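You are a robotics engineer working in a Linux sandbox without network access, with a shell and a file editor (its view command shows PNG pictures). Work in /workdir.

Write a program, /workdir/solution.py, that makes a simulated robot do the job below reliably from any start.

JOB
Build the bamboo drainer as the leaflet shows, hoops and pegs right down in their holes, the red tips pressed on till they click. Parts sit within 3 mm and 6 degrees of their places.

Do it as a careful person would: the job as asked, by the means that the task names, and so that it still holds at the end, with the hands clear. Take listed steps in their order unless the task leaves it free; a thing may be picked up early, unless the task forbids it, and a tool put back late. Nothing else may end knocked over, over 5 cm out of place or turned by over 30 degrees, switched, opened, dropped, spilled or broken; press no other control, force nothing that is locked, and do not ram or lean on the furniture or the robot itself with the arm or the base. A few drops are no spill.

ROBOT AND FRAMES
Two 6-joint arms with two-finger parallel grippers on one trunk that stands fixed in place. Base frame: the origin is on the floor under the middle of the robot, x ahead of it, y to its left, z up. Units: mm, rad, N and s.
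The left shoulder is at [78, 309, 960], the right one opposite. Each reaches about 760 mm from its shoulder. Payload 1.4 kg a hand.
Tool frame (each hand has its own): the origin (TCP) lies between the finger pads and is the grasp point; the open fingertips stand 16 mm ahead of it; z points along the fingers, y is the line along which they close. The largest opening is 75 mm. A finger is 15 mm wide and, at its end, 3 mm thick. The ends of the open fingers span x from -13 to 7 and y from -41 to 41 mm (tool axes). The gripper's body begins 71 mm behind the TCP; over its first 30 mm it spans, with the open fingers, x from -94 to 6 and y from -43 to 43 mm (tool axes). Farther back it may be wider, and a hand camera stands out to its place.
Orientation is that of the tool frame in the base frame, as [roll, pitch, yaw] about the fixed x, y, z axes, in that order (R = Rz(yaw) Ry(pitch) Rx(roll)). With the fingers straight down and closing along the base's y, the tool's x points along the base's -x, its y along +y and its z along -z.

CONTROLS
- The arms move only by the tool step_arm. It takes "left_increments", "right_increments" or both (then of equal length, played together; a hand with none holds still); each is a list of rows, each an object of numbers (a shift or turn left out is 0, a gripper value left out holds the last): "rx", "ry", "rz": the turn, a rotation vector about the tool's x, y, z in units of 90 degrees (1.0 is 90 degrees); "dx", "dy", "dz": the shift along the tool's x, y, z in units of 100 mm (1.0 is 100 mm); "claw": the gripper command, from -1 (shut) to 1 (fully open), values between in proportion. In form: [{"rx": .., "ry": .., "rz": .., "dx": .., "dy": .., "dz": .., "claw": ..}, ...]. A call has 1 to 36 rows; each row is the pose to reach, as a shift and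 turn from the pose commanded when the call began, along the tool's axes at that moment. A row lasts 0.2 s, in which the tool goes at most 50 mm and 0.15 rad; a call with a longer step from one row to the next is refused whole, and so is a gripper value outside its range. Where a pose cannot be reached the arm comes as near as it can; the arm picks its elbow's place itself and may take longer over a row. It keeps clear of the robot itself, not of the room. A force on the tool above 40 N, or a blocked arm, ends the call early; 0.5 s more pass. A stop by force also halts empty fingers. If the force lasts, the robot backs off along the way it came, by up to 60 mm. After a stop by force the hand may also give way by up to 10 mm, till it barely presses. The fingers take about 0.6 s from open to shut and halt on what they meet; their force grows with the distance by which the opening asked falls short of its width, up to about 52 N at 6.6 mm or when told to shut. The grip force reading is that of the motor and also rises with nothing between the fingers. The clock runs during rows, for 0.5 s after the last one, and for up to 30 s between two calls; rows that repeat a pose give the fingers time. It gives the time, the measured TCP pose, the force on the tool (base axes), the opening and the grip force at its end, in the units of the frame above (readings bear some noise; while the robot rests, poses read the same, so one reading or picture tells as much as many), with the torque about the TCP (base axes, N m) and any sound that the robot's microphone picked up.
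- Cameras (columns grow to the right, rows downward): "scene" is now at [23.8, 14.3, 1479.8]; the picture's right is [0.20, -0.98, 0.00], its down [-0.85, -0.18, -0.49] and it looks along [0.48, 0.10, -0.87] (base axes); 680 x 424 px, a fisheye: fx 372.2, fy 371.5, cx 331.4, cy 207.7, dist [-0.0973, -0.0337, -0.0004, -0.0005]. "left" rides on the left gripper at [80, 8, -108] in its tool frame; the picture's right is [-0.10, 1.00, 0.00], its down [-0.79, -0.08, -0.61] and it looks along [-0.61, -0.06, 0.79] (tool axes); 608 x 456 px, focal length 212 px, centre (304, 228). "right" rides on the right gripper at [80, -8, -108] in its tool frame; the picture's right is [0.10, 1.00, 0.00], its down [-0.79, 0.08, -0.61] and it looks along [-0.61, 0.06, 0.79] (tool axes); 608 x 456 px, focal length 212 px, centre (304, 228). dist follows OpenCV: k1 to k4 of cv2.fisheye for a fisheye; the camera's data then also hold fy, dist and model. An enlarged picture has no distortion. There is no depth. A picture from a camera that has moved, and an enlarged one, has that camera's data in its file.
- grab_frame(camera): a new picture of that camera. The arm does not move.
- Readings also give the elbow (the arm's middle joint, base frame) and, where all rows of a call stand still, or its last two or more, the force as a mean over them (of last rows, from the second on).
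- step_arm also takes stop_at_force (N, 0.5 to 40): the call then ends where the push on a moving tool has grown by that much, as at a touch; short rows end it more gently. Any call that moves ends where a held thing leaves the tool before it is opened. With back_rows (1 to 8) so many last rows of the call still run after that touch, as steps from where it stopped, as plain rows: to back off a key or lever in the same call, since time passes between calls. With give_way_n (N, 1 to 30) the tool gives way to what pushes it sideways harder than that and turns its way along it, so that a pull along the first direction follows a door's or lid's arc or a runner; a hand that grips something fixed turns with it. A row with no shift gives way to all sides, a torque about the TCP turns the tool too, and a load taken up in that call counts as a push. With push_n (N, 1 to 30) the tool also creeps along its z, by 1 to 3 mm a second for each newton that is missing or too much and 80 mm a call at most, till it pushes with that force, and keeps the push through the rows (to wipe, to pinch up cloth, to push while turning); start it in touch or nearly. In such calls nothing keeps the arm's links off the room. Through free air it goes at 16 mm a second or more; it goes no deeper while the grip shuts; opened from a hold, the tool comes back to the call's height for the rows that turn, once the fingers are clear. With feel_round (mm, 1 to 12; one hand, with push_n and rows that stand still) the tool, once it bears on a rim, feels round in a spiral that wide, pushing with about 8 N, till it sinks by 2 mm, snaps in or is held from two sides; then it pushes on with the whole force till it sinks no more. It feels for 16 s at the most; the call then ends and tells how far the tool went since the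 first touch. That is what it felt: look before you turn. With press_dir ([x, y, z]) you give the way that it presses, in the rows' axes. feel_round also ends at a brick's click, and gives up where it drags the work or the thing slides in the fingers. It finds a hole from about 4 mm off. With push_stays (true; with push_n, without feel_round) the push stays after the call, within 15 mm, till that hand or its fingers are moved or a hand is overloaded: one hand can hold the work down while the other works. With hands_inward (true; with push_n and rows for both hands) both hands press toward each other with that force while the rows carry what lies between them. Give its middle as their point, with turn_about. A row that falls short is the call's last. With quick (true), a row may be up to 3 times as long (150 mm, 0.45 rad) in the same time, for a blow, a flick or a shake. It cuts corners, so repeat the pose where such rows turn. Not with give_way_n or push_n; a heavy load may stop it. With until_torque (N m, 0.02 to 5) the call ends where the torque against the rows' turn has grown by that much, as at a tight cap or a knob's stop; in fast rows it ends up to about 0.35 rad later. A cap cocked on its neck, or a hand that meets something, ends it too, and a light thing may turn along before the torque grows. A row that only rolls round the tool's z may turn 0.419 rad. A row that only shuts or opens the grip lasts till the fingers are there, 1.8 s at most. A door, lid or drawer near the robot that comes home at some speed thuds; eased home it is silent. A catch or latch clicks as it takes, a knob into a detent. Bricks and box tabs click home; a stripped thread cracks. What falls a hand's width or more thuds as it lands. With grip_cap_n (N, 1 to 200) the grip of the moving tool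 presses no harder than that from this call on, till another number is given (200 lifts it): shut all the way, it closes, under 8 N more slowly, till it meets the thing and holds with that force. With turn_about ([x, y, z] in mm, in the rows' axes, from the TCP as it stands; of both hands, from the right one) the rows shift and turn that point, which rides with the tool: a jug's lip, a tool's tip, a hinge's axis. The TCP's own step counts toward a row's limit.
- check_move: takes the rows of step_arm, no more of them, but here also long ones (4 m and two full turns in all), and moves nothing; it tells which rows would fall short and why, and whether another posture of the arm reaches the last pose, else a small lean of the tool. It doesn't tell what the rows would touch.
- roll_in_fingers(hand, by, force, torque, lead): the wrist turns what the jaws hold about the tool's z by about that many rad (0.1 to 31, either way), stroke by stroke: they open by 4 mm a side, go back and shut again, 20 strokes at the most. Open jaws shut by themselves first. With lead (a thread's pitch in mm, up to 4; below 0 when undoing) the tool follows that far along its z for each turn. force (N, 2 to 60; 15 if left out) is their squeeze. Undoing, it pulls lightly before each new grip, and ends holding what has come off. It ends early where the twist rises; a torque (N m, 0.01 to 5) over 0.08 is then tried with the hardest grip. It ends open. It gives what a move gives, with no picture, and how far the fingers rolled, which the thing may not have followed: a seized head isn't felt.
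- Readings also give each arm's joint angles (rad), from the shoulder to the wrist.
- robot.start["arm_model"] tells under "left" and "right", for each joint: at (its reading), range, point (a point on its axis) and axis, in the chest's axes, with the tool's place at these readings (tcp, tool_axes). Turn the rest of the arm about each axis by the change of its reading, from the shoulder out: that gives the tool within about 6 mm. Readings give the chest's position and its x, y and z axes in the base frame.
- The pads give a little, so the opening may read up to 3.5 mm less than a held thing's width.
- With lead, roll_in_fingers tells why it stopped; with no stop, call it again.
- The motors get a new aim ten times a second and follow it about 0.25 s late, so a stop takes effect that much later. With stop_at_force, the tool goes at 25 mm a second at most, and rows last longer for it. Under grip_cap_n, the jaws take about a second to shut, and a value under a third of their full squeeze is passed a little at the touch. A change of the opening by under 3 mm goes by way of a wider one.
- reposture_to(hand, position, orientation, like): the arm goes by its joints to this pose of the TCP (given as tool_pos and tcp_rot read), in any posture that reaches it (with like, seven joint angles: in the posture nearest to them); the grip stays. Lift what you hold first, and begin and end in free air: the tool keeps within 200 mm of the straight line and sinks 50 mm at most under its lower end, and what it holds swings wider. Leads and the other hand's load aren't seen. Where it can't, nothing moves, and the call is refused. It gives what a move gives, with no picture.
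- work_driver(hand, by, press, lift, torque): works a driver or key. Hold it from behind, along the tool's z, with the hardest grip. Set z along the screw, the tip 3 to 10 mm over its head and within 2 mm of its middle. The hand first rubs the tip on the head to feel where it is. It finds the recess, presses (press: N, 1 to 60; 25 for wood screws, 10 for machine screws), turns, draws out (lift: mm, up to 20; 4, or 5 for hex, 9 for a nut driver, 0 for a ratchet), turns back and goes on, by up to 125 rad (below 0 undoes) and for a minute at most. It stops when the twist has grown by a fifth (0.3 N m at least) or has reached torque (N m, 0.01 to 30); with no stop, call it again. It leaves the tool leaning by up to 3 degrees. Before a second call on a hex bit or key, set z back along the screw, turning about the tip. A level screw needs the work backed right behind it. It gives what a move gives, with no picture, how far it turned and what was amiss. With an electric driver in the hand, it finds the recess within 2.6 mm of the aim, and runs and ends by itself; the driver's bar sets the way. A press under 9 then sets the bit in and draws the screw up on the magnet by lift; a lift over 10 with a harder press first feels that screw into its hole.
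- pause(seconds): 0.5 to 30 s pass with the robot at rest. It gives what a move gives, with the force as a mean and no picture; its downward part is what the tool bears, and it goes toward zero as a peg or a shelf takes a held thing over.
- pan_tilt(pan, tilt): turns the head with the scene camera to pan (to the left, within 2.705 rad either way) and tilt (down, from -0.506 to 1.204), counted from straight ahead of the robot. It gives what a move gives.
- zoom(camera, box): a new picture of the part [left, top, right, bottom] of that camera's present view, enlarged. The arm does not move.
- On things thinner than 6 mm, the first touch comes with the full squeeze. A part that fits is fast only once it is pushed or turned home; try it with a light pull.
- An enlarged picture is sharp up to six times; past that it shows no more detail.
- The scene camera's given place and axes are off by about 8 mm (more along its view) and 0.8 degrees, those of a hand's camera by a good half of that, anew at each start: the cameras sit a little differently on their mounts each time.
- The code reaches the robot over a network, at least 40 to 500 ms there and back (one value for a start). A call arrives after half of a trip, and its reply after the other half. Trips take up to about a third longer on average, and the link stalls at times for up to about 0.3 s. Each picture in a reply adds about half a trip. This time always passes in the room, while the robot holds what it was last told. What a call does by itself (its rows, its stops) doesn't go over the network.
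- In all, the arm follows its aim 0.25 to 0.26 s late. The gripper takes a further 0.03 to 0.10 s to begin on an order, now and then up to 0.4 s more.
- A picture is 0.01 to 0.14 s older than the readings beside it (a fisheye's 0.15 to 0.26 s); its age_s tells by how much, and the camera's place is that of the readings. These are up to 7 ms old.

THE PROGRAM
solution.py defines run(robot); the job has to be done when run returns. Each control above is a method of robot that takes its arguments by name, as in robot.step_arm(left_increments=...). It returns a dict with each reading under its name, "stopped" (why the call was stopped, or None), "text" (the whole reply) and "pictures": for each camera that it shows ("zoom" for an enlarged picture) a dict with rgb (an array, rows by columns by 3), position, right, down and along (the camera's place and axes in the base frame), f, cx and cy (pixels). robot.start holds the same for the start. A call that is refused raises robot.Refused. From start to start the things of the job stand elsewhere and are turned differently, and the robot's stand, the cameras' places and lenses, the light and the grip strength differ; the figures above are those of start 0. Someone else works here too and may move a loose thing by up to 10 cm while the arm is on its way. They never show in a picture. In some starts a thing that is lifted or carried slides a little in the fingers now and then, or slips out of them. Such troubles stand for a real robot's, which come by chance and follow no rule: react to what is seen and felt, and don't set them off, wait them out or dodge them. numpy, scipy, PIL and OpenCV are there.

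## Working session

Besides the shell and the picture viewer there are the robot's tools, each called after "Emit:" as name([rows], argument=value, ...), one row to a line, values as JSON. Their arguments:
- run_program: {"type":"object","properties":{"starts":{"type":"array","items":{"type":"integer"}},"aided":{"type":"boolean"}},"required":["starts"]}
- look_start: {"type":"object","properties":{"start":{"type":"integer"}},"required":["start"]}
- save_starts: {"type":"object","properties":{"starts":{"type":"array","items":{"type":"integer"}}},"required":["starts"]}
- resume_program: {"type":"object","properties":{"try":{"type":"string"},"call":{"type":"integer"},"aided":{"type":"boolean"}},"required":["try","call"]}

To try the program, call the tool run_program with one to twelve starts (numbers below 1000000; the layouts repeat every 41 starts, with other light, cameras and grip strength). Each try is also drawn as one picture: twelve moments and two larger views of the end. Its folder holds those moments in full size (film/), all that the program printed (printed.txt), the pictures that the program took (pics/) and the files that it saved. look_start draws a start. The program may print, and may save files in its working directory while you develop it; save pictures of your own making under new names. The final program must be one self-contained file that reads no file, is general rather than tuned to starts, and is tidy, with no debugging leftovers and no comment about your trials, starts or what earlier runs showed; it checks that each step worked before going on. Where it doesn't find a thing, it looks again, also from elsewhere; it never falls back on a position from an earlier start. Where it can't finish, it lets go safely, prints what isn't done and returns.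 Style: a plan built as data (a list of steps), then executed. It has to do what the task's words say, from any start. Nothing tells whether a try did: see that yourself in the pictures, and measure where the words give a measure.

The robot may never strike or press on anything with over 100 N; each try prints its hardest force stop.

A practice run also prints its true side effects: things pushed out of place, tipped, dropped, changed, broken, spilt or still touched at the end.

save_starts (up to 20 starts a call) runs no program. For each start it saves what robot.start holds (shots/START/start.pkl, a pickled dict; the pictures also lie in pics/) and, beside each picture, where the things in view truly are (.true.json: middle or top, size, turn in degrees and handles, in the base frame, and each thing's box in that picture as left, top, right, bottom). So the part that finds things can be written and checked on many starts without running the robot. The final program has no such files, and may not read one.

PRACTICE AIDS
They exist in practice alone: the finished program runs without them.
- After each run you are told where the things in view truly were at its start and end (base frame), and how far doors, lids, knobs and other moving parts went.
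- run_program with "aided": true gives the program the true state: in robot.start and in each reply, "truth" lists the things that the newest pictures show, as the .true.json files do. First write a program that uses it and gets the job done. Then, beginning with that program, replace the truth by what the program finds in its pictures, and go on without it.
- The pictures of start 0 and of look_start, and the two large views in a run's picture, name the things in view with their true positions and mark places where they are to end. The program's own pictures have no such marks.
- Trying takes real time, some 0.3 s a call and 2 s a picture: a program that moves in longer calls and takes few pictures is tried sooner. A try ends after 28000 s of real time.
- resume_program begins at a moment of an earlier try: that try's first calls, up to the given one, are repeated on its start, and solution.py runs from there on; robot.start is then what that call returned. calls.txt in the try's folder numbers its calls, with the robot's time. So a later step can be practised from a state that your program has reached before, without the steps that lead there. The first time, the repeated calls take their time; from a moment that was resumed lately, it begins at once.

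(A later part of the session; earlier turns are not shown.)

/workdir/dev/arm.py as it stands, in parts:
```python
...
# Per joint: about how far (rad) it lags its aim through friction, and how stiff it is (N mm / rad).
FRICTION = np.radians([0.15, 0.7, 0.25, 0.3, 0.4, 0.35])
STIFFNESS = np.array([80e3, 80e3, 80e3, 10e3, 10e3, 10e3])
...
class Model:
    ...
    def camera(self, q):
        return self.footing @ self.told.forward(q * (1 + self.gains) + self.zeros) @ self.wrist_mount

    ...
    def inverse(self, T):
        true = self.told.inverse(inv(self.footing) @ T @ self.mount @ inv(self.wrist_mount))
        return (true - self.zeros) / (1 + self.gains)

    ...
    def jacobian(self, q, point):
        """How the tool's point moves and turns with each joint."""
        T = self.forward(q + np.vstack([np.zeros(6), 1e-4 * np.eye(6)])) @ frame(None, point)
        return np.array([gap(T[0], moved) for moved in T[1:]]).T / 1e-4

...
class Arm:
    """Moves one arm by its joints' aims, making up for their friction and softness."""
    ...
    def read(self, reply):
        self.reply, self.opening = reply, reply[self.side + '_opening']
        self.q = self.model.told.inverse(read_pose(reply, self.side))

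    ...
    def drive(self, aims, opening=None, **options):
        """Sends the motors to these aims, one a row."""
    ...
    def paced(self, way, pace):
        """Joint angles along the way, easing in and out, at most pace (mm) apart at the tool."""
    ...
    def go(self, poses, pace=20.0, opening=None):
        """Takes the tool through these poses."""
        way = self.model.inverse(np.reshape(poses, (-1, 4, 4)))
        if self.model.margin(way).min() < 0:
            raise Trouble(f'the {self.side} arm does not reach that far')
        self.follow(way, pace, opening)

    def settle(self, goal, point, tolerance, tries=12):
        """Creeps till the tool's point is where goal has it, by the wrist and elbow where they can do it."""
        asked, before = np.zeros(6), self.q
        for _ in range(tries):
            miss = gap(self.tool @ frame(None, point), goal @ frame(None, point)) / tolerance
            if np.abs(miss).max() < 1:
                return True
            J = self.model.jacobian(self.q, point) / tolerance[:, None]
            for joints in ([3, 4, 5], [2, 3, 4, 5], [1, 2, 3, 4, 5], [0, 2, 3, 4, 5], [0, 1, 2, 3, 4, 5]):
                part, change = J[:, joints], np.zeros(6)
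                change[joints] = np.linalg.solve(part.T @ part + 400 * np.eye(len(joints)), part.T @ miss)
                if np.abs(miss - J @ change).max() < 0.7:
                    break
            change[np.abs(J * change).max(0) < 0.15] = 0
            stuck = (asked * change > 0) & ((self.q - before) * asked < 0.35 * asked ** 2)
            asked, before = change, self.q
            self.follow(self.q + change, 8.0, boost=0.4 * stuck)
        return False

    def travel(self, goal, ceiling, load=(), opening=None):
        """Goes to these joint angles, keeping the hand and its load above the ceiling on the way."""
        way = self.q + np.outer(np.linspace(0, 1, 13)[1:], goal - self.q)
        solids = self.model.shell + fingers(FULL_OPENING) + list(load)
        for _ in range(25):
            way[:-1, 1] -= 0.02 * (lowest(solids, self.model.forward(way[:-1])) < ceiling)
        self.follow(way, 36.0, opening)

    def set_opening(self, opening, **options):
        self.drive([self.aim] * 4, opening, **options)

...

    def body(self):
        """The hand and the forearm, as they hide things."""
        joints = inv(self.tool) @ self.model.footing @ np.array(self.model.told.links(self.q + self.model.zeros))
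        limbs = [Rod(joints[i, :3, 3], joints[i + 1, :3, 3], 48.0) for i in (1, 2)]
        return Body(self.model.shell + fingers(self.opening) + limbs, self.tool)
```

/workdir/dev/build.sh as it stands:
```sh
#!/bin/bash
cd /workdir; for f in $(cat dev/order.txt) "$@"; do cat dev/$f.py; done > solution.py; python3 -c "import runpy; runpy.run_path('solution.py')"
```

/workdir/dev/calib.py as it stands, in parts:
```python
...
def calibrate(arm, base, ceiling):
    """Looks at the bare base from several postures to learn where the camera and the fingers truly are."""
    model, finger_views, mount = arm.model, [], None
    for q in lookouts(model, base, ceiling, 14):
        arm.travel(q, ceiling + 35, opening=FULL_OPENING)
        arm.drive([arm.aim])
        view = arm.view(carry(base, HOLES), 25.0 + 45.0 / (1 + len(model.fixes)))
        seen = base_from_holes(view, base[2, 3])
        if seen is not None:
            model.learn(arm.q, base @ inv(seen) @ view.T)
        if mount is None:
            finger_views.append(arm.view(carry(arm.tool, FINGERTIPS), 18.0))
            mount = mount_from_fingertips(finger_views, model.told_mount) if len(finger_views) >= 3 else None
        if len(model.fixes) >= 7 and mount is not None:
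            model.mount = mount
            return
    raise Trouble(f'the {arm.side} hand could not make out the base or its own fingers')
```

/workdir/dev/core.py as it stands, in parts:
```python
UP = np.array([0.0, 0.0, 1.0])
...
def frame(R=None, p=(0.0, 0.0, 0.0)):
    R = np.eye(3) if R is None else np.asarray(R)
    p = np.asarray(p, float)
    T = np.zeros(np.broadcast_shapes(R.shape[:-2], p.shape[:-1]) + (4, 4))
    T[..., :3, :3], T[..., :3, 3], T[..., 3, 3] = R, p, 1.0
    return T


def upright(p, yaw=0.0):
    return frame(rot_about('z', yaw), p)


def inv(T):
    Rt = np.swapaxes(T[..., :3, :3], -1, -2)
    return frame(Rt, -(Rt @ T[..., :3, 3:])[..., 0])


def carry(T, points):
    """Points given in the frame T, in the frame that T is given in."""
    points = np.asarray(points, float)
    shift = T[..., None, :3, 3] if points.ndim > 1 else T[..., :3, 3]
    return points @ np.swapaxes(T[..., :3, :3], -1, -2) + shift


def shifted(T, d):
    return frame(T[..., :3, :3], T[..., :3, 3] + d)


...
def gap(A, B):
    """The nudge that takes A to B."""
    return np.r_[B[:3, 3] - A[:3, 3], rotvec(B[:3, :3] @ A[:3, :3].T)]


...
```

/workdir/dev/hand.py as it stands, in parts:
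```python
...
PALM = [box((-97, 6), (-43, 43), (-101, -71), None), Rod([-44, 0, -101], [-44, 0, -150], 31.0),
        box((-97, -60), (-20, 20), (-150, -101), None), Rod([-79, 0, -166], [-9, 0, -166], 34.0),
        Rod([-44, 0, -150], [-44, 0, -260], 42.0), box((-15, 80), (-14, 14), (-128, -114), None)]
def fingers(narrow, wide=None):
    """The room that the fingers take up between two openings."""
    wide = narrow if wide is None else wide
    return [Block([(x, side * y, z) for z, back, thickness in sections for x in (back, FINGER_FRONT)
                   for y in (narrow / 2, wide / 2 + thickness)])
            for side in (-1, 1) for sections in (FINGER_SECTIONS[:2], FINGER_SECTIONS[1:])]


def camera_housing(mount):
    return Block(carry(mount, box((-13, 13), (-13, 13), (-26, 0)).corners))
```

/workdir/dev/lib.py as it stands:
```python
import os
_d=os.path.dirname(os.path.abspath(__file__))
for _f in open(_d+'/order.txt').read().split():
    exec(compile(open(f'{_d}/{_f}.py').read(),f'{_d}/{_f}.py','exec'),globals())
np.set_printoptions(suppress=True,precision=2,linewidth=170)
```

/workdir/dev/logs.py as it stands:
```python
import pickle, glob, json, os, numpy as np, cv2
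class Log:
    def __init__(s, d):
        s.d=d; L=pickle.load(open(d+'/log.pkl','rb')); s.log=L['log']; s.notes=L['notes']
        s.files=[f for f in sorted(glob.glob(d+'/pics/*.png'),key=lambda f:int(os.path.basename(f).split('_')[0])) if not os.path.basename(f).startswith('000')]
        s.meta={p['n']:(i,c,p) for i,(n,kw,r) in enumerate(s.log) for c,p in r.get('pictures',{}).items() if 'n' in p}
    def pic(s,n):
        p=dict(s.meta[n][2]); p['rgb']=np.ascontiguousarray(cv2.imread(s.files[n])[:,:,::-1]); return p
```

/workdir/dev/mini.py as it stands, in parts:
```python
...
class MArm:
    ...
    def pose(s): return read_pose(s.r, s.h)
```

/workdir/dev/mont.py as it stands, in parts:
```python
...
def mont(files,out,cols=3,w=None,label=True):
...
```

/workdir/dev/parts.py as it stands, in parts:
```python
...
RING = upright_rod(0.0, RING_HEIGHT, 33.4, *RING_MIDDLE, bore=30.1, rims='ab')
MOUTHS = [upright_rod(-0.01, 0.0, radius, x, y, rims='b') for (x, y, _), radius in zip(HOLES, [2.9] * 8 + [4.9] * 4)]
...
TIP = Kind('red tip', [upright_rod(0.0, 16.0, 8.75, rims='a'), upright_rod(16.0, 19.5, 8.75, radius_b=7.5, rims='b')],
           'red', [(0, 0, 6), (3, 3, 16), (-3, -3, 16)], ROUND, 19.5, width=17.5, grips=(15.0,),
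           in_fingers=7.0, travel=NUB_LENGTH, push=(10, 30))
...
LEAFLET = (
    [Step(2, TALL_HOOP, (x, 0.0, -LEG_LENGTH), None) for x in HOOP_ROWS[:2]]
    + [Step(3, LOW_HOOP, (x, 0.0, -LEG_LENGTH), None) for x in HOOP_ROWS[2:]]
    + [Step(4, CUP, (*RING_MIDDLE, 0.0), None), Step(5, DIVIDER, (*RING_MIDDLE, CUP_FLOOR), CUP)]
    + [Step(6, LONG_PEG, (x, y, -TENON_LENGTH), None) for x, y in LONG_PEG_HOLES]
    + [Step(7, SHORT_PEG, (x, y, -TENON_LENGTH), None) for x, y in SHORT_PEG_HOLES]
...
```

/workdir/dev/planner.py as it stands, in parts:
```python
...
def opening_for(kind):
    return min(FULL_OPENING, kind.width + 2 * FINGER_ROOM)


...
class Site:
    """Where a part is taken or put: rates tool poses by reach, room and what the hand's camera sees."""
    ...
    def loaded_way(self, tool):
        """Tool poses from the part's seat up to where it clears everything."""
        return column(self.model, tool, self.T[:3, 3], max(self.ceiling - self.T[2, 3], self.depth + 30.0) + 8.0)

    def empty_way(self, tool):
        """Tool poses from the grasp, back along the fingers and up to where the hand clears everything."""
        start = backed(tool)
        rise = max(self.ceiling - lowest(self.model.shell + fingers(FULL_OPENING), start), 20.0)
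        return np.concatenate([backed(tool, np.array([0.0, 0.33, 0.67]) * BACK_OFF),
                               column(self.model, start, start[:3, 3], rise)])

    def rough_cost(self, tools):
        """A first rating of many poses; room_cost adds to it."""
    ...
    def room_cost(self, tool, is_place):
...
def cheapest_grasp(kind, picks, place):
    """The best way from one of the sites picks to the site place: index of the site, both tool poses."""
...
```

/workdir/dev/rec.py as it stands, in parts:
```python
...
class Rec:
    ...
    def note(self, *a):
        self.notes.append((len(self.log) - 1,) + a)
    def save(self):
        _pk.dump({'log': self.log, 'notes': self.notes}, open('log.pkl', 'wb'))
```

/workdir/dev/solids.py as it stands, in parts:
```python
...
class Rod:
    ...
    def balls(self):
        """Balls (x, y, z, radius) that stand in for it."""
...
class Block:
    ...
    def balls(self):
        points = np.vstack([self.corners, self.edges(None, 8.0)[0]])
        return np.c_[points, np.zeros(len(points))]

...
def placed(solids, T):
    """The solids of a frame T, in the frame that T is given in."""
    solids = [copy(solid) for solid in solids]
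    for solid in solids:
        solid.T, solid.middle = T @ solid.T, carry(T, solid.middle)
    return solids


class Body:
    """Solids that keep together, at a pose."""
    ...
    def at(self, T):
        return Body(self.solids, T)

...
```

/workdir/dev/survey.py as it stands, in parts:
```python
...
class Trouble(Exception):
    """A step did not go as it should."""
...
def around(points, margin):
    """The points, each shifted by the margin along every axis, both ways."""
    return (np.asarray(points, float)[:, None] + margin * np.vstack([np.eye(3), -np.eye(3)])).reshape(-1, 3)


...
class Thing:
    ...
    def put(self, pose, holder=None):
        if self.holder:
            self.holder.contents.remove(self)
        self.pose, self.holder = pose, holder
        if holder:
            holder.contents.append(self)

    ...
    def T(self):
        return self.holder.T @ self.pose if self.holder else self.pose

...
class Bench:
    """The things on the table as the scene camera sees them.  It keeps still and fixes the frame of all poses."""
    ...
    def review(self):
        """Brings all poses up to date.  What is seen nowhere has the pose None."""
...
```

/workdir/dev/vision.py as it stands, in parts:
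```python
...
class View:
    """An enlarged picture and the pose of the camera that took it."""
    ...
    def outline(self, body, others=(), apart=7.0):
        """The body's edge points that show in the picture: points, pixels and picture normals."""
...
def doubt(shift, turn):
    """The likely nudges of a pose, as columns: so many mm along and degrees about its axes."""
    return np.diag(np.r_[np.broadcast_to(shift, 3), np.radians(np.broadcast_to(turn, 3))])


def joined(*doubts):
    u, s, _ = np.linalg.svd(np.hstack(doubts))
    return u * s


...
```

```bash
cd /workdir/dev
python3 - <<'EOF'
s=open('arm.py').read()
s=s.replace("FRICTION = np.radians([0.15, 0.7, 0.25, 0.3, 0.4, 0.35])","FRICTION = np.radians([0.13, 0.7, 0.3, 0.27, 0.27, 0.22])")
s=s.replace("boost=0.4 * stuck","boost=0.25 * stuck")
s=s.replace('''    def travel(self''','''    def bear(self, q, lag, point, force):
        """Aims at these angles and so far beyond that the tool's point presses down with that force."""
        aim = q + lag - force * self.model.jacobian(q, point)[2] / STIFFNESS
        self.drive(self.paced(np.array([self.aim, aim]), 12.0))

    def travel(self''')
open('arm.py','w').write(s)
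s=open('planner.py').read()
s+='''

def cheapest_placing(place, grip):
    """The best tool pose at the site for a part that is already held so; None if there is none."""
    tools = place.T @ upright([0, 0, 0], 2 * np.pi * np.arange(place.kind.turns) / place.kind.turns) @ grip
    cost = [rough + place.room_cost(tool, True) if np.isfinite(rough) else rough
            for tool, rough in zip(tools, place.rough_cost(tools))]
    return tools[np.argmin(cost)] if np.isfinite(min(cost)) else None
'''
open('planner.py','w').write(s)
EOF
cat > skills.py <<'EOF'


# ---------------------------------------------------------------- handling a part

HOVER, FIRST_DIP = 6.0, 6.0    # how far over its mouth a part is aimed, and how far it is first let down into it
LEAST_SUPPORT = 0.5


class Track:
    """The pose of some solids as the hand's camera makes it out, and the nudges that are still likely."""

    def __init__(self, solids, T, spread, pivot):
        self.solids, self.T, self.spread, self.pivot = solids, T, spread, pivot

    def fit(self, view, others, drift, carrier=np.eye(4)):
        return align(view, Body(self.solids, carrier @ self.T), others, joined(self.spread, drift), self.pivot)

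    def accept(self, fit, carrier=np.eye(4)):
        self.T, self.spread = inv(carrier) @ fit.T, fit.spread


class Handler:
    """Takes one part with one arm and fits it."""

    def __init__(self, arm, bench, part):
        self.arm, self.bench, self.part, self.kind = arm, bench, part, part.kind
        self.held = None

    # -- looking

    def watch(self, thing, spot):
        """Begins to follow a thing with the hand's camera; spot, in its frame, is the point that matters."""
        self.thing, self.looked_from = thing, self.arm.tool
        self.track = Track(thing.whole(), thing.T, doubt((5, 5, 4), (0.6, 0.6, 1.5)), spot)

    def as_seen(self, T):
        """A pose of the bench, where the hand's camera has it."""
        return self.track.T @ inv(self.thing.T) @ T

    def surroundings(self, but=()):
        bodies = [body.at(self.as_seen(body.T)) for body in self.bench.bodies([self.part, *but])]
        return bodies + [self.arm.body()]

    def carried(self):
        return [Body(self.kind.solids, self.arm.tool @ self.held.T)] if self.held else []

    def look(self, reach, needed=True):
        """Takes a picture of the held part and so far round the spot, and brings both up to date."""
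        points = [carry(self.track.T, around([self.track.pivot], reach))]
        view = self.arm.view(np.vstack(points + [body.balls()[:, :3] for body in self.carried()]), 12.0)
        if self.held:
            self.look_at_held(view)
        moved = np.linalg.norm(gap(self.looked_from, self.arm.tool) * [1, 1, 1, 200, 200, 200])
        others = self.surroundings([self.thing] + self.thing.contents) + self.carried()
        fit = self.track.fit(view, others, doubt(0.5 + min(0.015 * moved, 2.0), 0.1 + min(0.002 * moved, 0.3)))
        if fit.count >= 20 and fit.support >= LEAST_SUPPORT:
            self.track.accept(fit)
            self.looked_from = self.arm.tool
        elif needed or fit.count >= 60:
            raise Trouble(f'the hand does not see the {self.thing.kind.name} where it was')
        return view

    def look_at_held(self, view):
        tool, axes = self.arm.tool, np.kron(np.eye(2), self.held.T[:3, :3].T)
        fits = [self.held.fit(view, [self.arm.body()], axes @ drift, tool)
                for drift in (doubt((0.2, 0.1, 0.2), (0.1, 0.2, 0.1)), doubt((4, 0.5, 4), (1.5, 6, 2)))]
        fit = fits[int(fits[1].support > fits[0].support + 0.04)]
        if fit.support < LEAST_SUPPORT:
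            raise Trouble(f'the hand does not see the {self.kind.name} between its fingers')
        self.held.accept(fit, tool)

    # -- taking

    def take(self, site, tool):
        arm, kind, part = self.arm, self.kind, self.part
        way = site.empty_way(tool)[::-1]
        whole = part.holder or part
        arm.travel(arm.model.inverse(way[0]), site.ceiling - 5, opening=opening_for(kind))
        self.watch(whole, carry(inv(whole.T) @ part.T, kind.height / 2 * UP))
        last = len(way) - 4
        for first, stop in ((0, 0), (0, last // 2), (last // 2, last))[::1 if last > 5 else 2]:
            first = first if last > 5 else 0
            arm.go(self.as_seen(way[first:stop + 1]))
            self.look(kind.height / 2 + (50 if part.holder else 15), needed=stop > 0)
        grip_point = kind.in_fingers * UP
        arm.settle(self.as_seen(way[last]), grip_point, np.array([2.0, 2.0, 2.5, 0.03, 0.03, 0.03]))
        arm.go(self.as_seen(way[last:]), 10.0)
        arm.settle(self.as_seen(tool), grip_point, np.array([1.0, 1.0, 1.5, 0.02, 0.02, 0.02]), 6)
        arm.set_opening(0.0, grip_cap_n=kind.squeeze)
        if not -4.0 < arm.opening - kind.width < 2.0:
            raise Trouble(f'the fingers closed to {arm.opening:.0f} mm on the {kind.name}')
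        held, meant = inv(arm.tool) @ self.as_seen(part.T), inv(tool) @ part.T
        pivot = carry(inv(meant), grip_point)
        slip = (carry(held, pivot) - grip_point) * [1, 0, 1]
        axes = np.kron(np.eye(2), meant[:3, :3].T)
        self.held = Track(kind.solids, shifted(meant, slip), axes @ doubt((1.5, 0.8, 1.5), (1.0, 1.5, 1.0)), pivot)
        way = self.as_seen(site.loaded_way(tool))
        self.bench.lift(part)
        arm.go(way[1:4], 6.0)
        arm.go(way[4:] if len(way) > 4 else way[-1])

    # -- fitting

    def fit_in(self, step):
        arm, kind, base = self.arm, self.kind, self.bench.base
        host = self.bench.host(step)
        site = self.bench.seat(arm, step)
        tool = cheapest_placing(site, inv(self.held.T))
        if tool is None:
            raise Trouble(f'the {kind.name} cannot be brought to its place as it is held')
        seat = tool @ self.held.T
        arm.travel(arm.model.inverse(site.loaded_way(tool)[-1]), site.ceiling - 5, placed(kind.solids, self.held.T))
        self.watch(base, carry(inv(base.T), seat[:3, 3] + kind.travel * UP))
        self.look(90.0, needed=False)
        for height in (40.0, 15.0):
            way = self.as_seen(site.loaded_way(seat @ inv(self.held.T)))[::-1]
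            rise = (way @ self.held.T)[:, 2, 3] - self.as_seen(seat)[2, 3] - kind.travel
            now = (arm.tool @ self.held.T)[2, 3] - self.as_seen(seat)[2, 3] - kind.travel
            if now > height + 12:
                arm.go(way[(rise > height - 6) & (rise < now + 6)])
                self.look(70.0)
        if host:
            mouth = carry(inv(host.T) @ base.T, self.track.pivot)
            self.thing, self.track = host, Track(host.kind.solids, self.as_seen(host.T),
                                                 doubt((1.5, 1.5, 1.0), (0.7, 0.7, 0.1)), mouth)
        else:
            self.track.solids = [RING] + MOUTHS
        self.enter(seat)
        self.press(seat, *kind.push)
        self.let_go(site, seat)
        self.part.put(inv(base.T) @ seat, base)

    def goal(self, seat, height):
        """The tool's pose at which the held part is so far over its seat."""
        return shifted(self.as_seen(seat), height * UP) @ inv(self.held.T)

    def offset(self, seat):
        """The nudge from the seat to the held part."""
        return gap(self.as_seen(seat), self.arm.tool @ self.held.T)

    def enter(self, seat):
        """Gets the part's lower end into the mouth of its place."""
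        arm, kind = self.arm, self.kind
        tolerance = np.array([0.6, 0.6, 2.0, 0.015, 0.015, 0.008 if len(kind.feet) > 1 else 0.04])
        for _ in range(8):
            for _ in range(4):
                arm.settle(self.goal(seat, kind.travel + HOVER), self.held.T[:3, 3], tolerance, 6)
                self.look(30.0)
                if (np.abs(self.offset(seat) / tolerance)[[0, 1, 3, 4, 5]] < 1.8).all():
                    break
            arm.settle(self.goal(seat, kind.travel + 2.5), self.held.T[:3, 3], tolerance * [1, 1, 0.6, 1, 1, 1], 6)
            for depth in (2.0, FIRST_DIP, FIRST_DIP):
                arm.go(self.goal(seat, kind.travel - depth), 4.0)
                if self.offset(seat)[2] < kind.travel - 3.0:
                    return
            self.look(30.0)
            arm.go(self.goal(seat, kind.travel + HOVER + 2), 6.0)
        raise Trouble(f'the {kind.name} does not go into its place')

    def press(self, seat, least, most):
        """Lets the part down, pushing harder where it sticks, and eases off again."""
        arm, model, point = self.arm, self.arm.model, self.held.T[:3, 3]
        lag, force, left = arm.aim - arm.q, 0.0, self.offset(seat)[2]
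        for _ in range(40):
            arm.bear(model.inverse(self.goal(seat, left - max(3.0, left / 3))), lag, point, force)
            before, left = left, self.offset(seat)[2]
            lag = lag + 0.4 * (model.inverse(self.goal(seat, left)) - arm.q)
            if before - left < 1.0:
                if force >= (least if left < 1.0 else most):
                    break
                force += 3.0
        arm.bear(arm.q, self.free_lag, point, 0.0)

    def let_go(self, site, seat):
        arm = self.arm
        arm.set_opening(opening_for(self.kind))
        self.held = None
        arm.go(site.empty_way(arm.tool)[1:], 14.0)
EOF
python3 - <<'EOF'
s=open('skills.py').read()
s=s.replace("            for depth in (2.0, FIRST_DIP, FIRST_DIP):","            self.free_lag = arm.aim - arm.q - arm.heading * FRICTION\n            for depth in (2.0, FIRST_DIP, FIRST_DIP):")
open('skills.py','w').write(s)
s=open('survey.py').read()
s+='''
    def lift(self, part):
        part.put(None)
        if part in self.things:
            self.things.remove(part)

    def host(self, step):
        """The fitted part that the step's part goes into or onto."""
        return next((part for part in self.base.contents if part.kind is step.host
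                     and np.linalg.norm(part.pose[:2, 3] - step.spot[:2]) < 10), None)

    def seat(self, arm, step):
        return Site(arm.model, step.kind, self.base.T @ frame(None, step.spot), step.kind.travel,
                    self.obstacles([self.host(step)] if step.kind is TIP else []), self.base.T[2, 3])

    def stand(self, arm, part):
        depth = part.kind.travel if part.holder else 0.0
        return Site(arm.model, part.kind, part.T, depth, self.obstacles([part]), part.T[2, 3] + depth)

    def obstacles(self, but):
        boards = [thing for thing in self.things if not thing.kind.height]
        return [Body([RING], self.base.T)] + self.bodies(boards + but)
'''
open('survey.py','w').write(s)
EOF
cat > job.py <<'EOF'


# ---------------------------------------------------------------- the job

def make_plan(base, arms):
    """The leaflet's steps in its order; within one, the place farthest from the arm comes first."""
    def far_first(step):
        root = arms[step.number > 5].model.root
        return step.number, -np.linalg.norm((carry(base, step.spot) - root)[:2])

    return sorted(LEAFLET, key=far_first)


def work(robot):
    arms = [Arm(robot, side) for side in ('left', 'right')]
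    for arm in arms:
        arm.travel(arm.rest, 930)
    bench = Bench(robot)
    bench.review()
    ceiling = bench.table + 160
    for arm in arms:
        calibrate(arm, bench.base.T, ceiling)
        arm.travel(arm.rest, ceiling + 30)
    for step in make_plan(bench.base.T, arms):
        bench.review()
        parts = [part for part in bench.parts if part.kind is step.kind and part.holder is not bench.base
                 and (part.holder or part).pose is not None]
        arm = arms[int(parts[0].T[1, 3] < 0)]
        sites = [bench.stand(arm, part) for part in parts]
        which, tool, _, _ = cheapest_grasp(step.kind, sites, bench.seat(arm, step))
        handler = Handler(arm, bench, parts[which])
        handler.take(sites[which], tool)
        handler.fit_in(step)
        arm.travel(arm.rest, ceiling + 30)
EOF
echo "head core solids vision parts hand planner survey arm calib skills job" > order.txt
cat > dbg.py <<'EOF'


# ---------------------------------------------------------------- dev tracing
import traceback as _tb
_R = None; _T = []
def _say(*a): _T.append('%3d ' % len(_R.log) + ' '.join(str(x) for x in a))
def _f(v, n=1): return '[' + ' '.join('%.*f' % (n, x) for x in np.ravel(v)) + ']'
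def _g(g): return _f(g[:3]) + _f(np.degrees(g[3:]))
_view_init = View.__init__
def _vi(self, picture, T): _view_init(self, picture, T); self.n = picture.get('n')
View.__init__ = _vi
_align = align
def align(view, body, others, likely, pivot=(0, 0, 0), tries=150):
    f = _align(view, body, others, likely, pivot, tries)
    _R.note('fit', view.n, view.outline(body.at(f.T), others)[1].astype(np.float32), f.support, f.T, body.T, view.T)
    if tries > 100:
        P = frame(None, pivot)
        _say('   fit pic', view.n, 'solids', len(body.solids), 'sup %.2f n %d' % (f.support, f.count), 'moved', _g(gap(body.T @ P, f.T @ P)))
    return f
def _wrap(cls, name, after=None, before=None):
    f = getattr(cls, name)
    def g(self, *a, **k):
        if before: before(self, *a, **k)
        r = f(self, *a, **k)
        if after: after(self, r, *a, **k)
        return r
    setattr(cls, name, g)
_H = [None, None]
def _off():
    h, seat = _H
    return _g(h.offset(seat)) if h is not None and h.held is not None and seat is not None else ''
def _lean(T): return '%.0f' % np.degrees(np.arccos(min(1, -T[2, 2])))
def _take(h, site, tool): _H[:] = h, None; _say('TAKE', h.kind.name, _f(site.T[:3, 3], 0), 'lean', _lean(tool))
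_wrap(Handler, 'take', before=_take)
_wrap(Handler, 'fit_in', before=lambda h, step: _say('FIT', step.spot))
def _enter(h, seat): _H[:] = h, seat; _say(' enter lean', _lean(h.arm.tool), _off())
_wrap(Handler, 'enter', before=_enter)
_wrap(Handler, 'look', after=lambda h, r, *a, **k: _off() and _say('  look', _off()))
_wrap(Arm, 'settle', after=lambda a, r, goal, point, *x, **k: _say('  settle', r, _g(gap(goal @ frame(None, point), a.tool @ frame(None, point)))))
_wrap(Arm, 'go', after=lambda a, r, *x, **k: _off() and _say('  go', _off(), 'F', _f(a.reply[a.side + '_force'], 0)))
_wrap(Arm, 'bear', after=lambda a, r, q, lag, p, force: _say('  bear', force, _off(), 'F', _f(a.reply[a.side + '_force'], 0)))
_wrap(Arm, 'set_opening', after=lambda a, r, *x, **k: _say('  opening', a.opening, 'grip', a.reply[a.side + '_grasp_force']))
def _read(a, r, reply):
    if _R and (reply.get('sound') or reply.get('stopped')): _say('  !!', reply.get('sound'), reply.get('stopped'))
_wrap(Arm, 'read', after=_read)
def run(robot):
    global _R
    _R = Rec(robot)
    try:
        work(_R)
    except Exception:
        _say(_tb.format_exc()[-700:]); print(_T[-1])
    finally:
        _R.save(); open('trace.txt', 'w').write('\n'.join(_T) + '\n')
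EOF
cd ..; dev/build.sh rec dbg
```

```text
(no output)
```

Emit:
run_program(starts=[5])

```text
start 5: the program ran to its end; ended at 148 s after 73 calls; force stops 0; side effects: none; picture: runs/015_start5/film.png
truly, at the start (base frame, mm): drainer base middle [422.0, 27.0, 758.0], turned -23.0 degrees; tall plate hoop middle [358.0, 356.0, 801.0], turned -75.0 degrees; tall plate hoop middle [380.0, 271.0, 801.0], turned -75.0 degrees; low plate hoop middle [347.0, 399.0, 783.0], turned -75.0 degrees; low plate hoop middle [369.0, 314.0, 783.0], turned -75.0 degrees; cutlery cup middle [438.0, 421.0, 805.0], turned 111.0 degrees; cup divider middle [505.0, 326.0, 815.0], turned -75.0 degrees; long cup peg middle [484.0, -258.0, 810.0], turned -85.0 degrees; long cup peg middle [489.0, -328.0, 810.0], turned -85.0 degrees; short cup peg middle [419.0, -263.0, 790.0], turned -85.0 degrees; short cup peg middle [425.0, -333.0, 790.0], turned -85.0 degrees; peg tip middle [339.0, -239.0, 770.0], turned 110.0 degrees; peg tip middle [360.0, -338.0, 770.0], turned 95.0 degrees; peg tip middle [289.0, -266.0, 770.0], turned 94.0 degrees; peg tip middle [308.0, -342.0, 770.0], turned 95.0 degrees; hoop packing middle [421.0, 350.0, 750.0], turned -75.0 degrees
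truly, at the end (base frame, mm): drainer base middle [422.0, 27.0, 758.0], turned -23.0 degrees; tall plate hoop middle [358.0, 356.0, 801.0], turned -75.0 degrees; tall plate hoop middle [380.0, 271.0, 801.0], turned -75.0 degrees; low plate hoop middle [347.0, 399.0, 783.0], turned -75.0 degrees; low plate hoop middle [369.0, 314.0, 783.0], turned -75.0 degrees; cutlery cup middle [438.0, 421.0, 805.0], turned 111.0 degrees; cup divider middle [505.0, 326.0, 815.0], turned -75.0 degrees; long cup peg middle [484.0, -258.0, 810.0], turned -85.0 degrees; long cup peg middle [489.0, -328.0, 810.0], turned -85.0 degrees; short cup peg middle [419.0, -263.0, 790.0], turned -85.0 degrees; short cup peg middle [425.0, -333.0, 790.0], turned -85.0 degrees; peg tip middle [339.0, -239.0, 770.0], turned 110.0 degrees; peg tip middle [360.0, -338.0, 770.0], turned 95.0 degrees; peg tip middle [289.0, -266.0, 770.0], turned 94.0 degrees; peg tip middle [308.0, -342.0, 770.0], turned 95.0 degrees; hoop packing middle [421.0, 350.0, 750.0], turned -75.0 degrees
 74  File "solution.py", line 1503, in run
    work(_R)
    ~~~~^^^^
  File "solution.py", line 1421, in work
    handler.take(sites[which], tool)
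    ~~~~~~~~~~~~^^^^^^^^^^^^^^^^^^^^
  File "solution.py", line 1477, in g
    r = f(self, *a, **k)
  File "solution.py", line 1294, in take
    self.look(kind.height / 2 + (50 if part.holder else 15), needed=stop > 0)
    ~~~~~~~~~^^^^^^^^^^^^^^^^^^^^^^^^^^^^^^^^^^^^^^^^^^^^^^^^^^^^^^^^^^^^^^^^
  File "solution.py", line 1477, in g
    r = f(self, *a, **k)
  File "solution.py", line 1270, in look
    raise Trouble(f'the hand does not see the {self.thing.kind.name} where it was')
<run_path>.Trouble: the hand does not see the hoop packing where it was
```

```bash
cd /workdir; cat > dev/ov.py <<'EOF'
# overlay: ov.py RUN out.png cols width pic...
import sys; sys.path.insert(0,'dev')
from logs import Log; from mont import mont; import cv2, numpy as np, glob
L=Log(glob.glob('runs/'+sys.argv[1]+'*')[0]); ims=[]
for n in sys.argv[5:]:
    raw=n.endswith('r'); n=int(n.rstrip('r')); im=L.pic(n)['rgb'].copy(); k=0
    for x in L.notes:
        if x[1]=='fit' and x[2]==n and not raw:
            for p in x[3]: cv2.circle(im,(int((p[0]-.5)*8),int((p[1]-.5)*8)),8,[(0,255,0),(0,255,255),(0,80,255),(255,0,255)][k%4],-1,cv2.LINE_AA,3)
            k+=1
    cv2.putText(im,str(n),(5,30),0,.8,(255,255,0),2); ims.append(im)
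mont(ims,sys.argv[2],int(sys.argv[3]),int(sys.argv[4]) or None,False)
EOF
cat runs/015_start5/trace.txt | head; python3 dev/ov.py 015_start5 /tmp/a.png 1 0 $(grep -o 'fit pic [0-9]*' runs/015_start5/trace.txt | cut -d' ' -f3 | uniq)
```

```text
 69 TAKE tall hoop [357 356 751] lean 7
 72    fit pic 32 solids 53 sup 0.00 n 0 moved [0.0 0.0 0.0][0.0 0.0 0.0]
 74    fit pic 33 solids 53 sup 0.00 n 0 moved [0.0 0.0 0.0][0.0 0.0 0.0]
 74  File "solution.py", line 1503, in run
    work(_R)
    ~~~~^^^^
  File "solution.py", line 1421, in work
    handler.take(sites[which], tool)
    ~~~~~~~~~~~~^^^^^^^^^^^^^^^^^^^^
  File "solution.py", line 1477, in g
```

View /tmp/a.png

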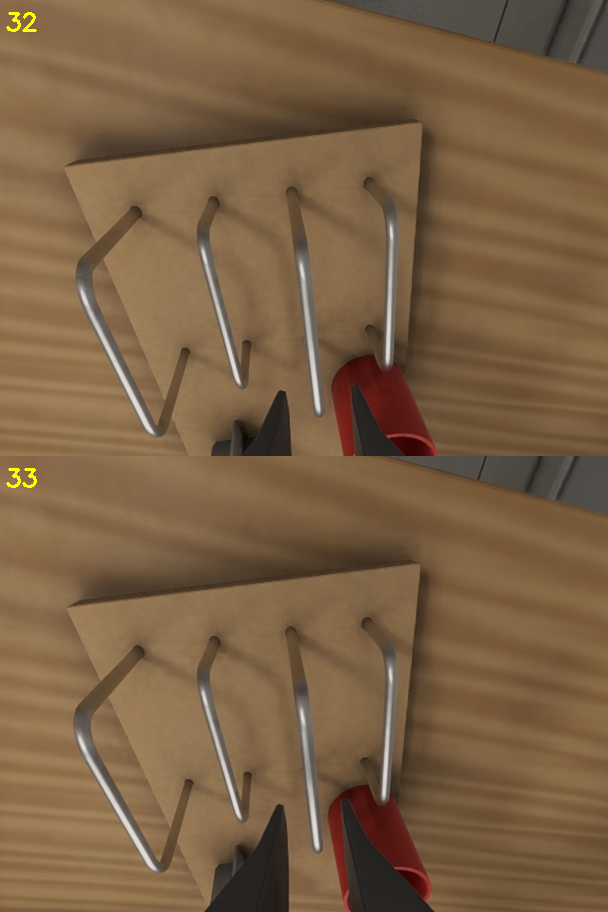

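```bash
cd /workdir/dev; python3 - <<'EOF'
s=open('arm.py').read()
a=s.index("    def body(self):")
s=s[:a]+'''    def body(self):
        """The fingers, as they hide things from the hand's camera."""
        return Body(fingers(self.opening), self.tool)
'''
open('arm.py','w').write(s)
s=open('calib.py').read()
s=s.replace("            model.mount = mount\n","            model.mount, model.shell = mount, PALM + [camera_housing(mount)]\n")
open('calib.py','w').write(s)
s=open('dbg.py').read()
s=s.replace("_say(_tb.format_exc()[-700:]); print(_T[-1])","_say(_tb.format_exc()[-1500:]); print(_T[-1].strip().split('\\n')[-1])")
open('dbg.py','w').write(s)
EOF
cd ..; dev/build.sh rec dbg
```

```text
(no output)
```

Emit:
run_program(starts=[5])

```text
start 5: the program ran to its end; ended at 437 s after 301 calls; force stops 0; side effects: drainer cup is still touched; picture: runs/016_start5/film.png
truly, at the start (base frame, mm): drainer base middle [422.0, 27.0, 758.0], turned -23.0 degrees; tall plate hoop middle [358.0, 356.0, 801.0], turned -75.0 degrees; tall plate hoop middle [380.0, 271.0, 801.0], turned -75.0 degrees; low plate hoop middle [347.0, 399.0, 783.0], turned -75.0 degrees; low plate hoop middle [369.0, 314.0, 783.0], turned -75.0 degrees; cutlery cup middle [438.0, 421.0, 805.0], turned 111.0 degrees; cup divider middle [505.0, 326.0, 815.0], turned -75.0 degrees; long cup peg middle [484.0, -258.0, 810.0], turned -85.0 degrees; long cup peg middle [489.0, -328.0, 810.0], turned -85.0 degrees; short cup peg middle [419.0, -263.0, 790.0], turned -85.0 degrees; short cup peg middle [425.0, -333.0, 790.0], turned -85.0 degrees; peg tip middle [339.0, -239.0, 770.0], turned 110.0 degrees; peg tip middle [360.0, -338.0, 770.0], turned 95.0 degrees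; peg tip middle [289.0, -266.0, 770.0], turned 94.0 degrees; peg tip middle [308.0, -342.0, 770.0], turned 95.0 degrees; hoop packing middle [421.0, 350.0, 750.0], turned -75.0 degrees
truly, at the end (base frame, mm): drainer base middle [422.0, 27.0, 758.0], turned -23.0 degrees; tall plate hoop middle [326.0, 68.0, 805.0], turned 157.0 degrees; tall plate hoop middle [296.0, 81.0, 805.0], turned 156.0 degrees; low plate hoop middle [383.0, 44.0, 787.0], turned 157.0 degrees; low plate hoop middle [354.0, 57.0, 787.0], turned 157.0 degrees; cutlery cup middle [530.0, -13.0, 954.0], turned 97.0 degrees; cup divider middle [505.0, 326.0, 815.0], turned -75.0 degrees; long cup peg middle [484.0, -258.0, 810.0], turned -85.0 degrees; long cup peg middle [489.0, -328.0, 810.0], turned -85.0 degrees; short cup peg middle [419.0, -263.0, 790.0], turned -85.0 degrees; short cup peg middle [425.0, -333.0, 790.0], turned -85.0 degrees; peg tip middle [339.0, -239.0, 770.0], turned 110.0 degrees; peg tip middle [360.0, -338.0, 770.0], turned 95.0 degrees; peg tip middle [289.0, -266.0, 770.0], turned 94.0 degrees; peg tip middle [308.0, -342.0, 770.0], turned 95.0 degrees; leaflet middle [731.0, 66.0, 873.0], turned -86.0 degrees
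<run_path>.Trouble: the left arm does not reach that far
```

```bash
cd /workdir; head -120 runs/016_start5/trace.txt
```

```text
 69 TAKE tall hoop [357 356 751] lean 7
 72    fit pic 32 solids 53 sup 0.81 n 424 moved [0.4 -0.0 0.5][0.3 0.1 -0.1]
 74    fit pic 33 solids 53 sup 0.81 n 421 moved [-1.0 -0.1 -0.5][0.0 0.1 -0.0]
 74   settle True [-1.2 0.1 1.3][0.0 -0.1 0.1]
 77   settle True [-0.6 -0.3 -1.4][0.2 0.6 -0.2]
 78   opening 5.0 grip 53.0
 80 FIT (-106.15, 0.0, -17.0)
 82    fit pic 34 solids 13 sup 0.95 n 72 moved [-0.3 -0.4 0.1][-0.5 0.3 0.1]
 82    fit pic 34 solids 13 sup 0.95 n 72 moved [-0.2 -0.3 0.5][-0.9 0.4 0.1]
 82    fit pic 34 solids 14 sup 0.91 n 297 moved [0.6 -1.4 -0.1][0.2 -0.1 0.0]
 84    fit pic 35 solids 13 sup 0.98 n 80 moved [-0.0 -0.0 0.3][-0.0 0.0 -0.1]
 84    fit pic 35 solids 13 sup 0.98 n 80 moved [-0.0 0.0 0.8][-0.1 0.1 -0.1]
 84    fit pic 35 solids 14 sup 0.94 n 209 moved [-0.5 1.8 -0.1][0.3 -0.2 0.1]
 86    fit pic 36 solids 13 sup 0.97 n 80 moved [0.0 0.0 0.2][0.0 -0.0 -0.0]
 86    fit pic 36 solids 13 sup 0.97 n 80 moved [0.0 0.1 0.9][0.1 -0.0 -0.0]
 86    fit pic 36 solids 14 sup 0.92 n 198 moved [-0.2 0.3 0.1][0.1 0.0 0.0]
 86  enter lean 6 [-0.9 0.1 34.0][0.1 0.0 -0.2]
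 89   settle True [-0.5 -0.2 -1.5][-0.1 -0.0 -0.1]
 90    fit pic 37 solids 13 sup 0.94 n 104 moved [-0.0 -0.0 0.0][0.3 -0.1 -0.1]
 90    fit pic 37 solids 13 sup 0.93 n 106 moved [-0.3 -0.6 0.4][1.5 -0.6 -0.1]
 90    fit pic 37 solids 13 sup 0.90 n 86 moved [-0.3 0.1 0.3][-0.1 0.0 0.0]
 90   look [0.1 0.5 21.5][0.2 -0.3 -0.1]
 96   settle False [-0.9 -0.6 -1.8][-0.1 -0.1 -0.0]
 97   go [1.0 0.4 17.4][-0.0 -0.3 0.2] F [-2 1 0]
 98   go [0.1 0.2 12.1][0.2 -0.1 -0.3] F [0 -0 1]
 99   bear 0.0 [0.0 0.2 7.7][0.2 0.1 -0.3] F [-0 -0 0]
100   bear 0.0 [-0.1 -0.2 5.2][-0.0 0.0 -0.2] F [0 -1 2]
101   bear 0.0 [-0.1 -0.1 2.0][0.1 0.0 -0.2] F [0 -1 2]
102   bear 0.0 [0.1 0.1 -0.4][0.0 0.0 -0.2] F [0 -1 1]
103   bear 0.0 [0.3 0.2 -1.8][0.0 -0.0 -0.2] F [0 -1 3]
104   bear 0.0 [0.3 0.0 -1.8][-0.1 0.0 -0.1] F [1 -0 5]
105   bear 3.0 [0.4 -0.3 -2.2][-0.1 -0.1 -0.1] F [1 0 7]
106   bear 6.0 [1.3 -0.2 -2.8][-0.2 -0.2 0.1] F [2 0 10]
107   bear 9.0 [0.1 -0.5 -3.2][-0.1 -0.1 0.0] F [-2 3 12]
108   bear 12.0 [0.0 -0.9 -3.4][-0.2 -0.2 0.1] F [1 1 15]
109   bear 0.0 [2.5 -0.4 -1.8][-0.2 -0.5 0.1] F [0 1 -1]
110   opening 23.8 grip 0.3
116 TAKE tall hoop [380 271 751] lean 7
119    fit pic 41 solids 40 sup 0.78 n 313 moved [0.1 0.1 0.3][0.3 0.2 -0.2]
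121    fit pic 42 solids 40 sup 0.78 n 322 moved [-0.4 -0.2 -0.1][0.0 0.1 0.0]
121   settle True [1.2 -0.0 0.5][0.1 -0.1 0.0]
123   settle True [-0.8 0.2 -0.6][0.5 -0.1 -0.0]
124   opening 4.9 grip 53.1
126 FIT (-138.15, 0.0, -17.0)
128    fit pic 43 solids 13 sup 0.96 n 70 moved [-0.1 -0.4 -0.0][-0.6 -0.5 0.1]
128    fit pic 43 solids 13 sup 0.96 n 70 moved [-0.2 -0.5 -0.1][-0.7 -0.4 0.1]
128    fit pic 43 solids 27 sup 0.80 n 315 moved [1.0 -1.6 0.8][0.1 0.3 0.0]
130    fit pic 44 solids 13 sup 0.99 n 76 moved [-0.0 0.0 0.1][0.0 0.0 -0.1]
130    fit pic 44 solids 13 sup 0.99 n 76 moved [-0.1 0.1 0.4][0.0 0.0 -0.1]
130    fit pic 44 solids 27 sup 0.69 n 277 moved [-1.3 2.0 -0.1][0.2 0.3 -0.0]
132    fit pic 45 solids 13 sup 0.98 n 76 moved [0.0 0.0 0.1][0.1 -0.0 -0.0]
132    fit pic 45 solids 13 sup 0.98 n 76 moved [-0.0 -0.0 0.3][0.2 -0.1 -0.0]
132    fit pic 45 solids 27 sup 0.68 n 274 moved [-0.1 0.4 0.0][0.1 0.1 0.1]
132  enter lean 6 [-0.3 -1.4 32.1][0.0 -0.0 -0.3]
135   settle True [-0.2 -0.2 -0.4][-0.0 -0.3 0.0]
136    fit pic 46 solids 13 sup 0.94 n 100 moved [-0.0 -0.0 0.0][0.2 -0.1 -0.0]
136    fit pic 46 solids 13 sup 0.95 n 98 moved [-0.1 -0.2 0.0][0.8 -0.3 -0.1]
136    fit pic 46 solids 13 sup 0.68 n 63 moved [0.4 0.6 0.2][-0.1 -0.1 0.0]
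136   look [-0.5 -0.1 22.4][0.3 -0.4 -0.1]
142   settle False [0.4 0.0 0.6][0.3 -0.5 0.1]
143   go [1.8 -0.2 17.4][0.0 -0.6 -0.1] F [-0 -1 0]
144   go [0.1 0.3 11.6][0.3 -0.0 0.1] F [-0 1 1]
145   bear 0.0 [0.2 1.1 7.7][0.3 -0.0 0.1] F [-1 -0 0]
146   bear 0.0 [-0.1 -0.1 4.2][-0.1 0.0 0.2] F [-0 0 1]
147   bear 0.0 [0.3 0.3 0.5][-0.0 -0.0 0.2] F [0 -0 1]
148   bear 0.0 [0.0 0.4 -1.8][0.1 0.1 -0.0] F [-1 -0 3]
149   bear 0.0 [0.1 0.5 -1.8][0.1 0.1 -0.0] F [0 -0 3]
150   bear 3.0 [0.2 0.3 -2.3][0.0 0.2 -0.0] F [1 -0 8]
151   bear 6.0 [-1.0 -0.5 -2.7][0.1 0.2 -0.2] F [-0 2 10]
152   bear 9.0 [-0.9 -0.2 -2.8][0.1 0.2 -0.1] F [-0 -1 14]
153   bear 12.0 [0.2 -1.0 -3.0][-0.1 0.0 -0.1] F [1 -2 18]
154   bear 0.0 [2.5 -0.6 -1.4][-0.0 -0.4 -0.1] F [-1 -0 -0]
155   opening 24.0 grip 0.1
161 TAKE low hoop [345 398 751] lean 11
164    fit pic 50 solids 27 sup 0.83 n 249 moved [0.5 0.0 0.8][0.3 0.4 -0.2]
166    fit pic 51 solids 27 sup 0.82 n 250 moved [-0.9 -0.4 -0.4][-0.0 0.1 0.0]
168    fit pic 52 solids 27 sup 0.84 n 245 moved [-0.6 0.2 0.0][0.0 -0.1 0.0]
168   settle True [1.1 0.1 0.0][-0.1 -0.2 -0.0]
171   settle True [-0.7 -0.9 -0.9][0.5 0.4 -0.3]
172   opening 5.2 grip 53.0
174 FIT (-42.15, 0.0, -17.0)
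176    fit pic 53 solids 13 sup 0.92 n 58 moved [-0.1 -0.5 -0.2][-1.3 3.6 -1.0]
176    fit pic 53 solids 13 sup 0.94 n 59 moved [0.1 -0.2 -1.7][-2.1 4.0 -0.9]
176    fit pic 53 solids 40 sup 0.80 n 515 moved [0.7 -1.5 -0.0][0.5 0.1 -0.1]
178    fit pic 54 solids 13 sup 0.89 n 76 moved [-0.1 0.1 -0.5][-0.2 0.1 -0.2]
178    fit pic 54 solids 13 sup 0.90 n 77 moved [0.3 0.5 -1.7][-0.8 0.4 0.0]
178    fit pic 54 solids 40 sup 0.67 n 522 moved [-1.0 1.8 -0.6][0.1 0.2 0.1]
180    fit pic 55 solids 13 sup 0.90 n 78 moved [0.1 0.2 -0.3][-0.2 0.1 0.0]
180    fit pic 55 solids 13 sup 0.89 n 81 moved [0.1 0.5 -0.3][-0.4 0.2 -0.2]
180    fit pic 55 solids 40 sup 0.61 n 458 moved [1.2 1.3 0.1][0.1 -0.0 0.2]
180  enter lean 10 [0.3 -1.4 33.3][-0.3 0.1 -0.3]
186   settle False [3.7 -2.2 2.1][-0.9 -1.0 0.0]
187    fit pic 56 solids 13 sup 0.38 n 91 moved [-0.2 -0.4 0.0][0.2 -0.1 0.1]
187    fit pic 56 solids 13 sup 0.82 n 103 moved [1.0 -0.0 -5.2][-0.2 4.4 0.7]
187    fit pic 56 solids 13 sup 0.72 n 107 moved [-2.9 -0.1 0.1][-0.0 0.0 -0.2]
187   look [1.6 -2.2 20.1][-0.9 3.3 0.9]
193   settle False [-2.0 0.8 -0.9][0.5 0.5 -0.0]
194    fit pic 57 solids 13 sup 0.44 n 106 moved [0.3 0.5 -0.1][-0.4 0.1 -0.1]
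194    fit pic 57 solids 13 sup 0.87 n 109 moved [0.3 -0.6 -3.8][1.5 -1.8 0.2]
194    fit pic 57 solids 13 sup 0.72 n 90 moved [1.1 0.0 0.8][-0.0 -0.1 -0.1]
194   look [-0.1 2.6 17.6][2.0 -1.4 0.3]
200   settle False [-1.2 0.4 0.0][-0.0 -0.0 -0.0]
201    fit pic 58 solids 13 sup 0.91 n 109 moved [-0.0 0.0 0.1][-0.1 -0.1 -0.1]
201    fit pic 58 solids 13 sup 0.91 n 108 moved [-0.0 0.1 0.3][-0.1 -0.1 -0.1]
201    fit pic 58 solids 13 sup 0.72 n 100 moved [1.8 1.1 0.6][-0.1 -0.1 0.2]
201   look [-2.9 -0.5 22.7][-0.1 -0.2 -0.3]
206   settle True [-0.5 0.1 -0.7][0.2 -0.2 -0.0]
207    fit pic 59 solids 13 sup 0.90 n 108 moved [-0.0 -0.0 0.0][0.1 -0.1 -0.0]
207    fit pic 59 solids 13 sup 0.91 n 108 moved [-0.1 -0.2 0.0][0.2 -0.1 -0.1]
207    fit pic 59 solids 13 sup 0.75 n 102 moved [-0.3 -0.0 -0.5][-0.0 -0.0 0.0]
207   look [-0.5 0.7 23.0][0.5 -0.3 -0.1]
213   settle False [2.6 -1.4 2.1][0.1 -0.8 0.1]
214   go [-0.6 0.3 16.4][-0.0 -0.1 -0.2] F [0 -1 2]
215   go [-0.9 -0.5 10.8][-0.2 0.2 -0.1] F [-1 1 0]
216   bear 0.0 [-0.7 -0.4 5.2][-0.0 0.2 -0.1] F [2 -3 -0]
217   bear 0.0 [-0.6 -0.3 2.1][-0.1 0.2 -0.1] F [-1 0 1]
218   bear 0.0 [-0.8 -0.1 -1.6][-0.0 0.2 -0.1] F [-2 0 1]
219   bear 0.0 [-0.4 -0.4 -2.8][-0.0 0.2 -0.0] F [0 -1 3]
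220   bear 0.0 [-0.3 -0.4 -3.0][-0.0 0.2 -0.0] F [-0 1 3]
221   bear 3.0 [0.5 -0.1 -3.5][-0.0 -0.1 0.1] F [-2 2 7]
```

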